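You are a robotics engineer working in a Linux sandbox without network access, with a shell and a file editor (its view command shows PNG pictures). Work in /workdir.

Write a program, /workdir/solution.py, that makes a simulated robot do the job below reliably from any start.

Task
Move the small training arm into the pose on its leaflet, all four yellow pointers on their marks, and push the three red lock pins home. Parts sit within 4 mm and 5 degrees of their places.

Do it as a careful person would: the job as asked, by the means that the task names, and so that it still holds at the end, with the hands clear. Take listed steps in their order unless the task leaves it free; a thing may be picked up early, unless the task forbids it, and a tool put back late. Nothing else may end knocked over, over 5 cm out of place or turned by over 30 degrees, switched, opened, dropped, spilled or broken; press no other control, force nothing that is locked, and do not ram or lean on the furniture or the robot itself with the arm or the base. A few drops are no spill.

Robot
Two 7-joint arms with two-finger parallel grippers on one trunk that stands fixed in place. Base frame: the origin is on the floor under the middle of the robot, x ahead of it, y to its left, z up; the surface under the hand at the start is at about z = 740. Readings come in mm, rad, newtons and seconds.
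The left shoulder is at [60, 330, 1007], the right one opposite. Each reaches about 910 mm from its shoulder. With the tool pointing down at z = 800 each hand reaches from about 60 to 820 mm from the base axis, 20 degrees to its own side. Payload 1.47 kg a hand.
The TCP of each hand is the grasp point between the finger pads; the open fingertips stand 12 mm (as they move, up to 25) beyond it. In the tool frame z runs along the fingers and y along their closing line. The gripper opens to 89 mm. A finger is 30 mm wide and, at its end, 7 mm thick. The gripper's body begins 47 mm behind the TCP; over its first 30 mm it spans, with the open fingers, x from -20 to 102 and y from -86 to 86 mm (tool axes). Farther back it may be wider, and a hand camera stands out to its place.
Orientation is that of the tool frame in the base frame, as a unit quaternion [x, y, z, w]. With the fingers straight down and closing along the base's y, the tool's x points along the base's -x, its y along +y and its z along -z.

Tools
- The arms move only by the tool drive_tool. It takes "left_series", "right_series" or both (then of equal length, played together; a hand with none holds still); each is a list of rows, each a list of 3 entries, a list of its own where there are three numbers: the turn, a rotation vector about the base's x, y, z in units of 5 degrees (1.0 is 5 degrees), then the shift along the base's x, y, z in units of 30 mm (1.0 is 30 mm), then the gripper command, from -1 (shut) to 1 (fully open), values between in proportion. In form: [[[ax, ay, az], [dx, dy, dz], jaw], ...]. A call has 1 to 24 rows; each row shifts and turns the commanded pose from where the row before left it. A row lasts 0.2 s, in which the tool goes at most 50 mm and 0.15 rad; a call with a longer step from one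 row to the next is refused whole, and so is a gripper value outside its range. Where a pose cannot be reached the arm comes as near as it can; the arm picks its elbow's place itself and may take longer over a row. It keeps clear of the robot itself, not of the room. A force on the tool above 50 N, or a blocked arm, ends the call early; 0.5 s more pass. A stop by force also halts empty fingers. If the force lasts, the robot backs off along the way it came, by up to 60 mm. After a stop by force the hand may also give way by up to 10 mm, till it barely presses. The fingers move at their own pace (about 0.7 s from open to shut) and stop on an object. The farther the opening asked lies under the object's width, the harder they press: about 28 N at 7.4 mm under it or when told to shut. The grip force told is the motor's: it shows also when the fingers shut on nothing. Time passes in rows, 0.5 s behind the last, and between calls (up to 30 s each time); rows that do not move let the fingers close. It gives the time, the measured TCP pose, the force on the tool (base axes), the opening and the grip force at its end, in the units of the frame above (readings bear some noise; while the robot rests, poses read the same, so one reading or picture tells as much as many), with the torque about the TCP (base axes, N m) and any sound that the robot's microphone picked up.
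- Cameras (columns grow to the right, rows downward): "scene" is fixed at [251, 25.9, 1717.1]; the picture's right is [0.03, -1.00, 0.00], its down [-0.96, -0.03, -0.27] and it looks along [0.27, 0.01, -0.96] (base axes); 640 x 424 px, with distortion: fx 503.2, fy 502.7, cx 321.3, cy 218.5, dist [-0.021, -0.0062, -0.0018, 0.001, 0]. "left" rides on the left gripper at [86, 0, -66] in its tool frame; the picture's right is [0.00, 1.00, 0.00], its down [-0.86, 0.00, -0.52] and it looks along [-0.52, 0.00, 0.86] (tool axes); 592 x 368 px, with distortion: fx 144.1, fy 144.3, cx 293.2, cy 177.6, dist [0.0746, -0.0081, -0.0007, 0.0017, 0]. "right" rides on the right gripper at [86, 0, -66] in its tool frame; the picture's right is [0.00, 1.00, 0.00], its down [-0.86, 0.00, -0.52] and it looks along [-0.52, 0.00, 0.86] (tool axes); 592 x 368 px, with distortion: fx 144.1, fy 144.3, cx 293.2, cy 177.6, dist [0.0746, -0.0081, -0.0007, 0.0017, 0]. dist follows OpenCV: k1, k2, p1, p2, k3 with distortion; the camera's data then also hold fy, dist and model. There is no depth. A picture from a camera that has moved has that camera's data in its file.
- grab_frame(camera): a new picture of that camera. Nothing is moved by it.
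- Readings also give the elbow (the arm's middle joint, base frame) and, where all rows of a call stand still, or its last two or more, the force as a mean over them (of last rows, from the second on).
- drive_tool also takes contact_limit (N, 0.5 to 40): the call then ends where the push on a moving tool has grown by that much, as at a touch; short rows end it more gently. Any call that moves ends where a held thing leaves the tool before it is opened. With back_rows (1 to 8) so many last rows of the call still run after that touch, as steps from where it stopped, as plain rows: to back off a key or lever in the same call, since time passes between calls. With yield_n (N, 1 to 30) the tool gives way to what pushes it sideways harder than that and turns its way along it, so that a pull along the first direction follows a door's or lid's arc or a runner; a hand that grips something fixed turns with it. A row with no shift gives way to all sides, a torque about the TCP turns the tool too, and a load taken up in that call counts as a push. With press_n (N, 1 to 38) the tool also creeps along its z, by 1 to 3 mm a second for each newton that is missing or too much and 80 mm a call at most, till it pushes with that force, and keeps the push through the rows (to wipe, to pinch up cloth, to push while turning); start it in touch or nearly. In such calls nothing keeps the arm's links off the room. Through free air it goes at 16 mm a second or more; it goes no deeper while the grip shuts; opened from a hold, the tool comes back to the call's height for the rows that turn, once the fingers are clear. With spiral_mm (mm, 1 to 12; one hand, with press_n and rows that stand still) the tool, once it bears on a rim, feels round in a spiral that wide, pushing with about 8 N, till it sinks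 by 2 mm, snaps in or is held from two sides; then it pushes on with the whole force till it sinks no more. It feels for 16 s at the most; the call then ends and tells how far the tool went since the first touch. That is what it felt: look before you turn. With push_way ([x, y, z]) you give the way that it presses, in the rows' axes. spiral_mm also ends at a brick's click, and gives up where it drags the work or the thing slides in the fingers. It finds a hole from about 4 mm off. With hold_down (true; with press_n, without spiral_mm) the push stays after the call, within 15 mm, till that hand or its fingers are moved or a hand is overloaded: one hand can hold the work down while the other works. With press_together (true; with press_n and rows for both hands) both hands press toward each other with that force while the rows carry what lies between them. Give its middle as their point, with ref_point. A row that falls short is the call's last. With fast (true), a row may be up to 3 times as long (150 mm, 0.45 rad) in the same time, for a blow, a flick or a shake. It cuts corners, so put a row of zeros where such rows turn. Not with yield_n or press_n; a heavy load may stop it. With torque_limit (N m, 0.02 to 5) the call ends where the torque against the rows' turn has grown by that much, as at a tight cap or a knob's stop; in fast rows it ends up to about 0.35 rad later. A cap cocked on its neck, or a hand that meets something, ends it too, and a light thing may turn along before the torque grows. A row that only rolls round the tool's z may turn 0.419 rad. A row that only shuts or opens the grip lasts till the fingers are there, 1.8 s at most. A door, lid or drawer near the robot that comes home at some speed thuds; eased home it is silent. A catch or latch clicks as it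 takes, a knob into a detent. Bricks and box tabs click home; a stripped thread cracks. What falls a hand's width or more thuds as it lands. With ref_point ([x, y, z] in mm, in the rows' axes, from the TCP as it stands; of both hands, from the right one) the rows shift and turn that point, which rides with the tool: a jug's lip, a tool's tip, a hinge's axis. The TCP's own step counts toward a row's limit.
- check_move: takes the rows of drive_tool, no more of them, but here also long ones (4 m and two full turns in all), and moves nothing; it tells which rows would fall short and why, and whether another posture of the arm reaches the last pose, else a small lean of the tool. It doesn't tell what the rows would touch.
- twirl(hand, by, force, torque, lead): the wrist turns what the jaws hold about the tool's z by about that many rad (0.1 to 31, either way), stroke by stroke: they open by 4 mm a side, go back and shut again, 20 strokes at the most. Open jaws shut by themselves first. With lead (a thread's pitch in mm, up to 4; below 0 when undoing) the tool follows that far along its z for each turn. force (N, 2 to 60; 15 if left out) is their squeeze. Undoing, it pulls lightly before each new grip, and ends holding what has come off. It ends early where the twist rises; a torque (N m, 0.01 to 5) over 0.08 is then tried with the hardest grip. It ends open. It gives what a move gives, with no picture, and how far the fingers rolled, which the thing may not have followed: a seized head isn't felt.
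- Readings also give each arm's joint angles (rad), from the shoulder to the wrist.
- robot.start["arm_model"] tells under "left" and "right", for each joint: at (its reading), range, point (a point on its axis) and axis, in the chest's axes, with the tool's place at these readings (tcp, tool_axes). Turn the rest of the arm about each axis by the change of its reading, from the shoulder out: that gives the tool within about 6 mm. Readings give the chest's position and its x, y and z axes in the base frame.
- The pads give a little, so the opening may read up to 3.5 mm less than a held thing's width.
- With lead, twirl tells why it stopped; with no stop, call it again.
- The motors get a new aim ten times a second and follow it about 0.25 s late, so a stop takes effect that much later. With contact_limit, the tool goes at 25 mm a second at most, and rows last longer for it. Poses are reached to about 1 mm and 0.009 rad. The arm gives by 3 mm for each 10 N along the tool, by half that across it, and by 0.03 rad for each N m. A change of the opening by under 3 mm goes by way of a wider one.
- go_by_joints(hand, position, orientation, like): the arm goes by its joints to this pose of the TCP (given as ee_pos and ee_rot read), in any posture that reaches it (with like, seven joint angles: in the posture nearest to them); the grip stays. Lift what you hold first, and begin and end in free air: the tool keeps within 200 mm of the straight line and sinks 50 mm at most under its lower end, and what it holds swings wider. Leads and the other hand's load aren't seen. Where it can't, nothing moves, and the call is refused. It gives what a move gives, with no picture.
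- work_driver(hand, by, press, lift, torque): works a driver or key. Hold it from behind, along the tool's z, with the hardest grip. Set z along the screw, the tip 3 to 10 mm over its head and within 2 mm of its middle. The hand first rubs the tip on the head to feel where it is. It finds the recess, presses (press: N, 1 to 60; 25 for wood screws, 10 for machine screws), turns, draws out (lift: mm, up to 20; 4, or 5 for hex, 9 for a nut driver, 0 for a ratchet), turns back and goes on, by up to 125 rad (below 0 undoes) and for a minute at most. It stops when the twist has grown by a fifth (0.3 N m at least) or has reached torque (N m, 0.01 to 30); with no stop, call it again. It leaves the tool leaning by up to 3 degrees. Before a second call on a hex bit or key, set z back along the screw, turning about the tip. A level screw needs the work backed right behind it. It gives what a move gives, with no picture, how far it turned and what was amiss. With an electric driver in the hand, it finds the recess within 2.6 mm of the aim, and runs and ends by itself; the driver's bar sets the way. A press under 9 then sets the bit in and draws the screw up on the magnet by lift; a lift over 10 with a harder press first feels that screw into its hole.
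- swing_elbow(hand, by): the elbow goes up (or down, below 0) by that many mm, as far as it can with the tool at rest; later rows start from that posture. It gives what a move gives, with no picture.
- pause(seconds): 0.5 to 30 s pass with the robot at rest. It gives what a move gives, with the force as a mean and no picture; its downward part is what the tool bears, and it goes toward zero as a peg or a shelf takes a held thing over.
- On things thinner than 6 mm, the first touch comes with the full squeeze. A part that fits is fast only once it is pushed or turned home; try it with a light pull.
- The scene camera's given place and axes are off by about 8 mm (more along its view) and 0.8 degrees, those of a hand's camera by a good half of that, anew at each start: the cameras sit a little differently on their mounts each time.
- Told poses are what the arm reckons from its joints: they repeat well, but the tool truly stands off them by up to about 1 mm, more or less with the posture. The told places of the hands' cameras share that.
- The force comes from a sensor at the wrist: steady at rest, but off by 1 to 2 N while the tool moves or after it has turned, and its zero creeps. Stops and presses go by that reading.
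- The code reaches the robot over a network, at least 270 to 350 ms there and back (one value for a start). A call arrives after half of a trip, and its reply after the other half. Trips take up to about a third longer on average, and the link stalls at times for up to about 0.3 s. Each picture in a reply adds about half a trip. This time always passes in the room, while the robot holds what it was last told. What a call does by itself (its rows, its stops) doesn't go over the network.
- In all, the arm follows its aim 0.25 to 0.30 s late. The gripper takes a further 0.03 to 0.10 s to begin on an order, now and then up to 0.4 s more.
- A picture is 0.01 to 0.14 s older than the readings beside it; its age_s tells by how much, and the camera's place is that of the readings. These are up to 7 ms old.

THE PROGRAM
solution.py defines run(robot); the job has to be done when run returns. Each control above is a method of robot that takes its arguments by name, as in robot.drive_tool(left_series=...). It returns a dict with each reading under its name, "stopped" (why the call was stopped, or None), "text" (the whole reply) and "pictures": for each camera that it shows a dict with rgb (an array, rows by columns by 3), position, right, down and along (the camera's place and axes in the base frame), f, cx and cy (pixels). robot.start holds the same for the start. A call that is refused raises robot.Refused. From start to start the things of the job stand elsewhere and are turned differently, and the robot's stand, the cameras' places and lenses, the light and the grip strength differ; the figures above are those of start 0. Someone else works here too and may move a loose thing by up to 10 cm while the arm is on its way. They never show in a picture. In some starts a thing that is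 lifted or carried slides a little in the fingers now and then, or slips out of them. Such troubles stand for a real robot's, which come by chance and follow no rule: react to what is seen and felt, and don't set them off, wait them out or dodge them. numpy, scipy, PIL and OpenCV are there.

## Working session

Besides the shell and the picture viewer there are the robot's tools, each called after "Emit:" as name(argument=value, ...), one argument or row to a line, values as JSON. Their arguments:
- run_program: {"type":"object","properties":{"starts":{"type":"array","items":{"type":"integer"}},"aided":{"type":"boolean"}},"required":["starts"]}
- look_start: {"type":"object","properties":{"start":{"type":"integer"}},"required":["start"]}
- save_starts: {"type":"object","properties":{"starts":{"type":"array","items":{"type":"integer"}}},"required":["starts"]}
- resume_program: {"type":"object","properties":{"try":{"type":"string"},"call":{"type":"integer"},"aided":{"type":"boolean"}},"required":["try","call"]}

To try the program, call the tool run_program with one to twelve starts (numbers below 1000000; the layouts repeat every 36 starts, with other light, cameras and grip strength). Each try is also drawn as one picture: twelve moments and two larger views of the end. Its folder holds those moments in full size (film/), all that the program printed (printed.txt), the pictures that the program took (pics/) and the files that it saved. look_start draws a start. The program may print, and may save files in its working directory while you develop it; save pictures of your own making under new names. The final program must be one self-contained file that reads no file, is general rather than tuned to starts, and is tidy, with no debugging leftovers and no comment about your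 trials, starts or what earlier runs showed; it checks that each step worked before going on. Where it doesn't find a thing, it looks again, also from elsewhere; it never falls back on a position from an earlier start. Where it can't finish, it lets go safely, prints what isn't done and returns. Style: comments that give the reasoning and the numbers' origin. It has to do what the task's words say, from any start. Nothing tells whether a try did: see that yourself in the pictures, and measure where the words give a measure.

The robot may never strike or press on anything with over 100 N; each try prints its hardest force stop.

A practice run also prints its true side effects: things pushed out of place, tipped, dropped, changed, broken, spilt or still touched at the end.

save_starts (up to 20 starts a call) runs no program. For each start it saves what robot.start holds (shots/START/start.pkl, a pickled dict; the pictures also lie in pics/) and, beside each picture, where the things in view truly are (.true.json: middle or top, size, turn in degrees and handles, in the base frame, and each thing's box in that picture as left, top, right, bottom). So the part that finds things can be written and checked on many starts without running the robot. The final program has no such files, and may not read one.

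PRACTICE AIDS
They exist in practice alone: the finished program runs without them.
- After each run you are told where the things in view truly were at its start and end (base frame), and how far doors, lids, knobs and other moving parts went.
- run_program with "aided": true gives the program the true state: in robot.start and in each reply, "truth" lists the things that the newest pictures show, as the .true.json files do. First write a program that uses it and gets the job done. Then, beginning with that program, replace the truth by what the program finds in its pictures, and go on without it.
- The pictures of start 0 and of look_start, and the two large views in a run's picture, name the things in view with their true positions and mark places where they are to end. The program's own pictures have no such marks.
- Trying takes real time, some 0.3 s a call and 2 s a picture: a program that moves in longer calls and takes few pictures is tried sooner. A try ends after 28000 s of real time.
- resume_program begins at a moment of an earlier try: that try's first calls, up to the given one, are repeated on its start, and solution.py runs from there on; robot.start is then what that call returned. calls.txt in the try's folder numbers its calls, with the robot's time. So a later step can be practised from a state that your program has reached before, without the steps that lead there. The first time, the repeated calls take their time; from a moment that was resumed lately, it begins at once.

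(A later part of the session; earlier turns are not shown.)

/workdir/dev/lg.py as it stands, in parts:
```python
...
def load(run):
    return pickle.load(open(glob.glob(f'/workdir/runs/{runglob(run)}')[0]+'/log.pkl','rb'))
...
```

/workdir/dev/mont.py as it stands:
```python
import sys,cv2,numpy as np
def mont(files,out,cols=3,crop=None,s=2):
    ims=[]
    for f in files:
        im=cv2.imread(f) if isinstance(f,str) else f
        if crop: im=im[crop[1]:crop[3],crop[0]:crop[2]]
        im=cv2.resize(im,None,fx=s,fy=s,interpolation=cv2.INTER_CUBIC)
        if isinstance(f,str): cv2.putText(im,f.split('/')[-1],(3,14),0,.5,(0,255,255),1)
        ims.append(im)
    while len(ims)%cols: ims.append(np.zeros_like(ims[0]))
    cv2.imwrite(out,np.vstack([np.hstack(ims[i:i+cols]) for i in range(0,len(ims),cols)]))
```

View /tmp/a.png

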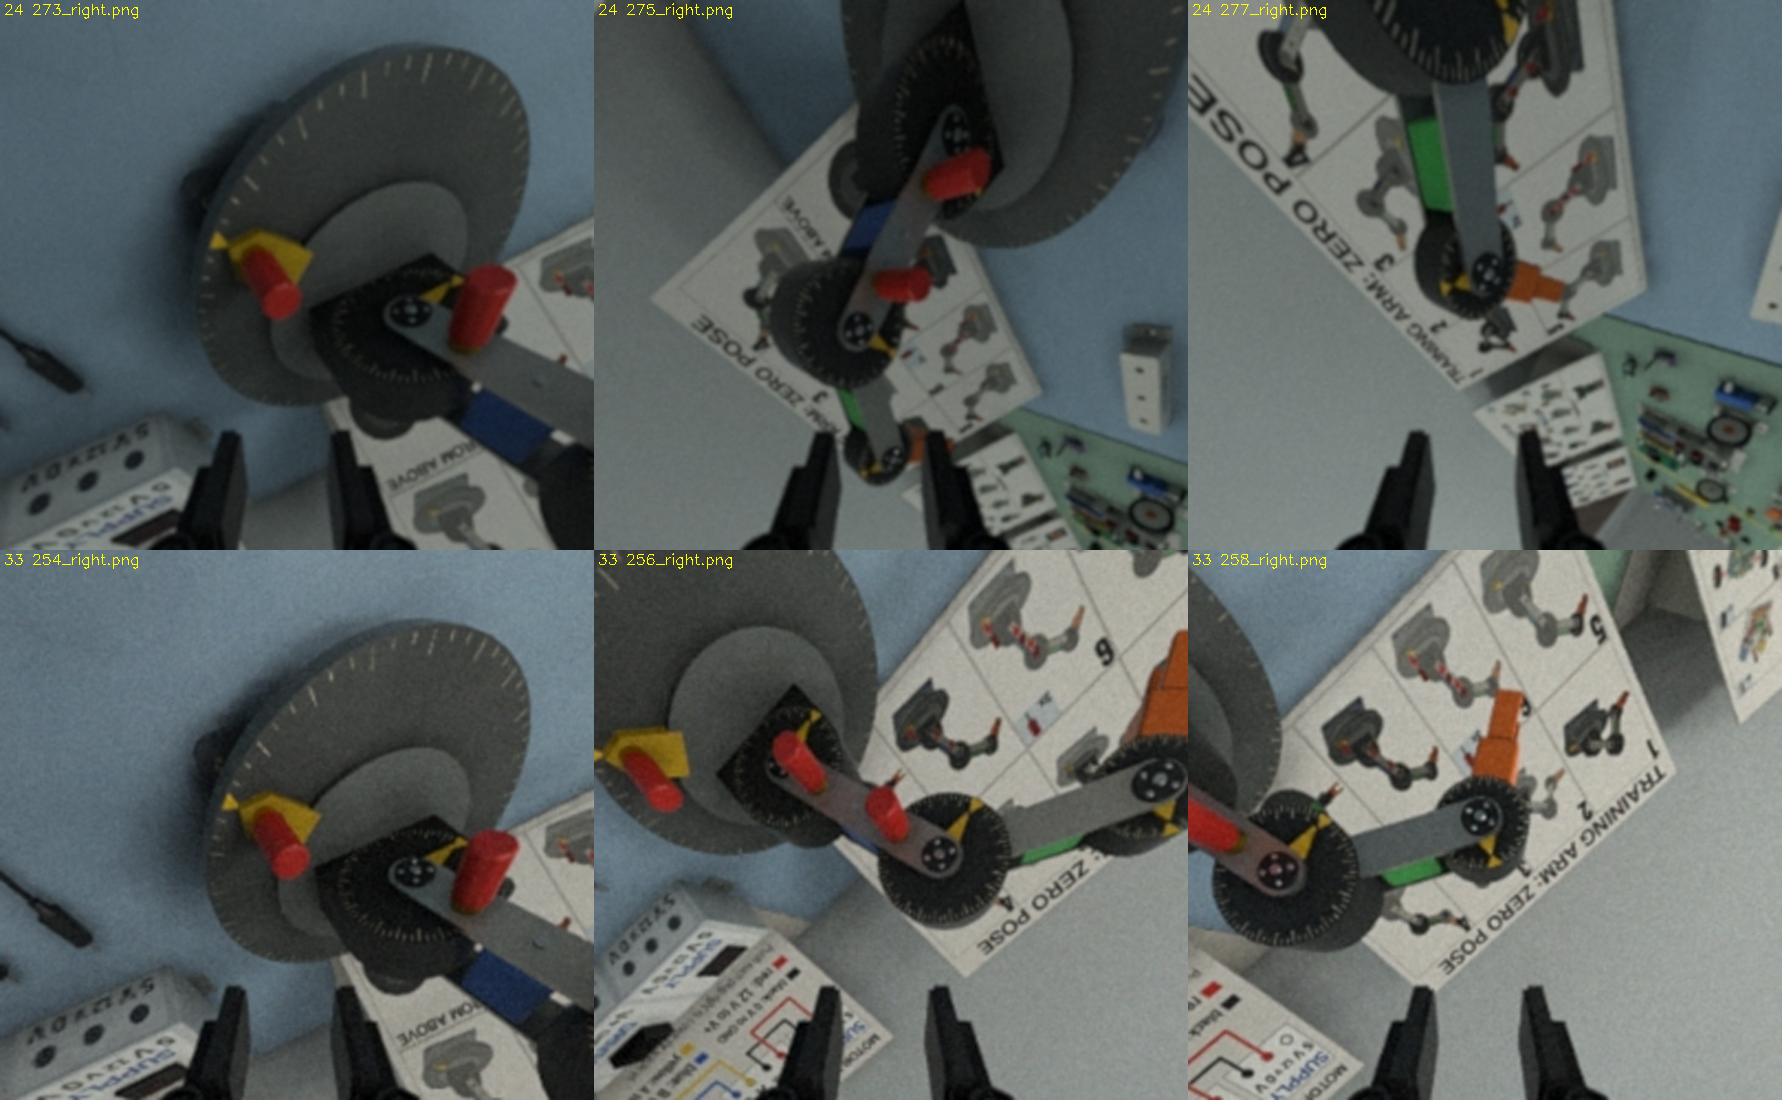

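View /workdir/runs/029_start31/film.png

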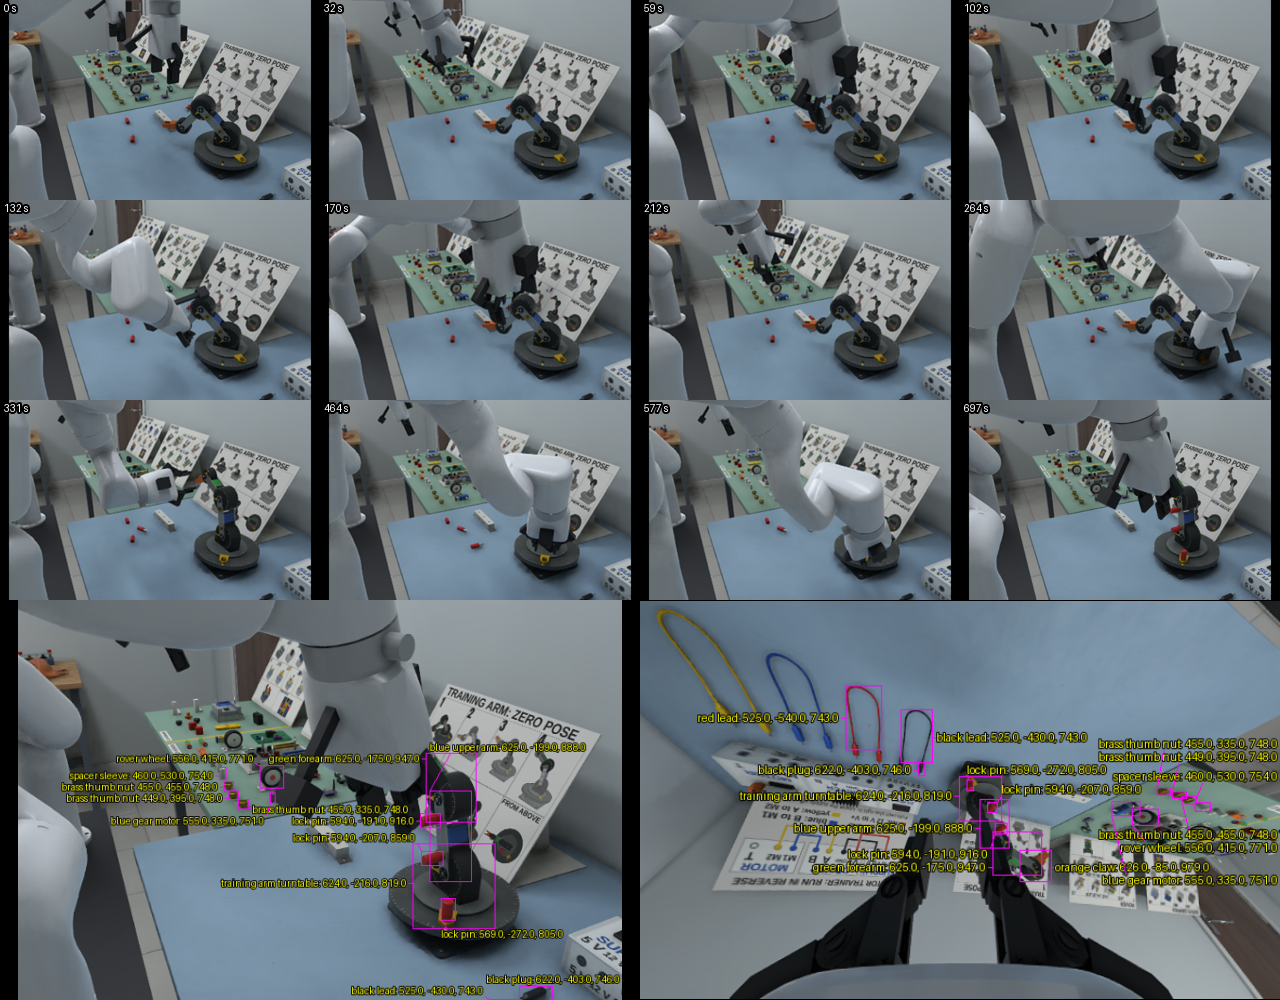

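```bash
cd /workdir/dev && awk '$2>425 && $2<500' ../runs/029_start31/calls.txt | tr '\n' ';' | cut -c1-1100; echo; python - <<'E'
import glob,cv2,json,numpy as np
from mont import mont
ims=[]
fs=sorted(glob.glob('/workdir/runs/029_start31/pics/*right.png'))
for i,f in enumerate(fs):
    j=json.load(open(f[:-3]+'json'));p=np.array(j.get('position',j.get('camera',{}).get('position') if isinstance(j.get('camera'),dict) else [0,0,0]))
    im=cv2.imread(f);c=im[185:215,280:305].reshape(-1,3).astype(float)
    if ((c[:,2]>1.6*c[:,1])&(c[:,2]>50)).mean()>.25 and p[2]>900:
        im=cv2.resize(im[110:270,215:375],None,fx=2.7,fy=2.7,interpolation=cv2.INTER_CUBIC);cv2.putText(im,f[-13:],(3,14),0,.5,(0,255,255),1);ims.append(im);print(f[-13:],p)
if not ims: print(j)
mont(ims[:8],'/tmp/a.png',4,None,1)
E
cmp ../solution.py ../runs/029_start31/solution.py && echo same
```

```text
199 426.7 s drive_tool;200 429.6 s drive_tool;201 430.9 s drive_tool;202 432.7 s drive_tool;203 433.8 s drive_tool;204 434.1 s grab_frame;205 439.8 s drive_tool;206 441.0 s drive_tool;207 443.5 s drive_tool;208 444.6 s drive_tool;209 445.8 s drive_tool;210 447.2 s drive_tool;211 451.3 s drive_tool;212 451.7 s grab_frame;213 455.3 s drive_tool;214 455.6 s grab_frame;215 457.7 s drive_tool;216 458.1 s grab_frame;217 463.8 s drive_tool;218 464.2 s grab_frame;219 467.1 s drive_tool;220 468.6 s drive_tool;221 469.6 s drive_tool;222 470.6 s drive_tool;223 471.9 s drive_tool;224 473.2 s drive_tool;225 473.6 s grab_frame;226 476.0 s drive_tool;227 476.4 s grab_frame;228 480.0 s drive_tool;229 480.3 s grab_frame;230 482.5 s drive_tool;231 482.8 s grab_frame;232 488.5 s drive_tool;233 488.8 s grab_frame;234 491.8 s drive_tool;235 493.0 s drive_tool;236 494.1 s drive_tool;237 495.1 s drive_tool;238 496.4 s drive_tool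;239 497.8 s drive_tool;240 498.1 s grab_frame;

175_right.png [ 495.2  -55.6 1110.2]
183_right.png [495.5  10.6 916.4]
233_right.png [ 549.9 -331.4  983.8]
319_right.png [ 547.8 -331.3  983.3]
349_right.png [ 417.8 -251.   904.2]
377_right.png [ 416.6 -235.   960.7]
same
```

View /tmp/a.png

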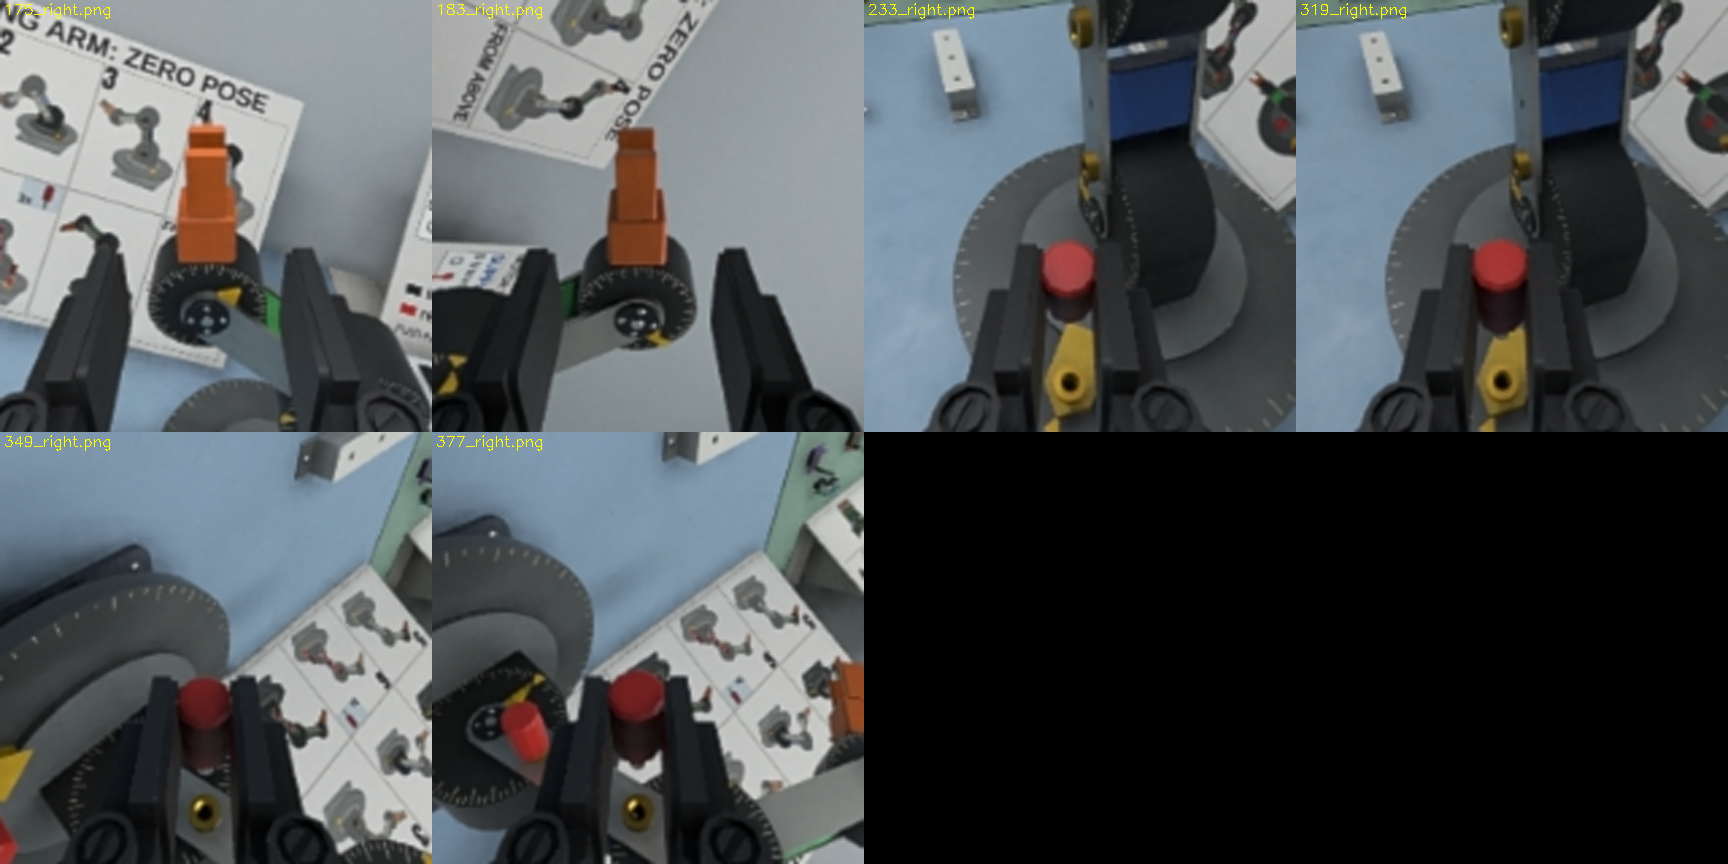

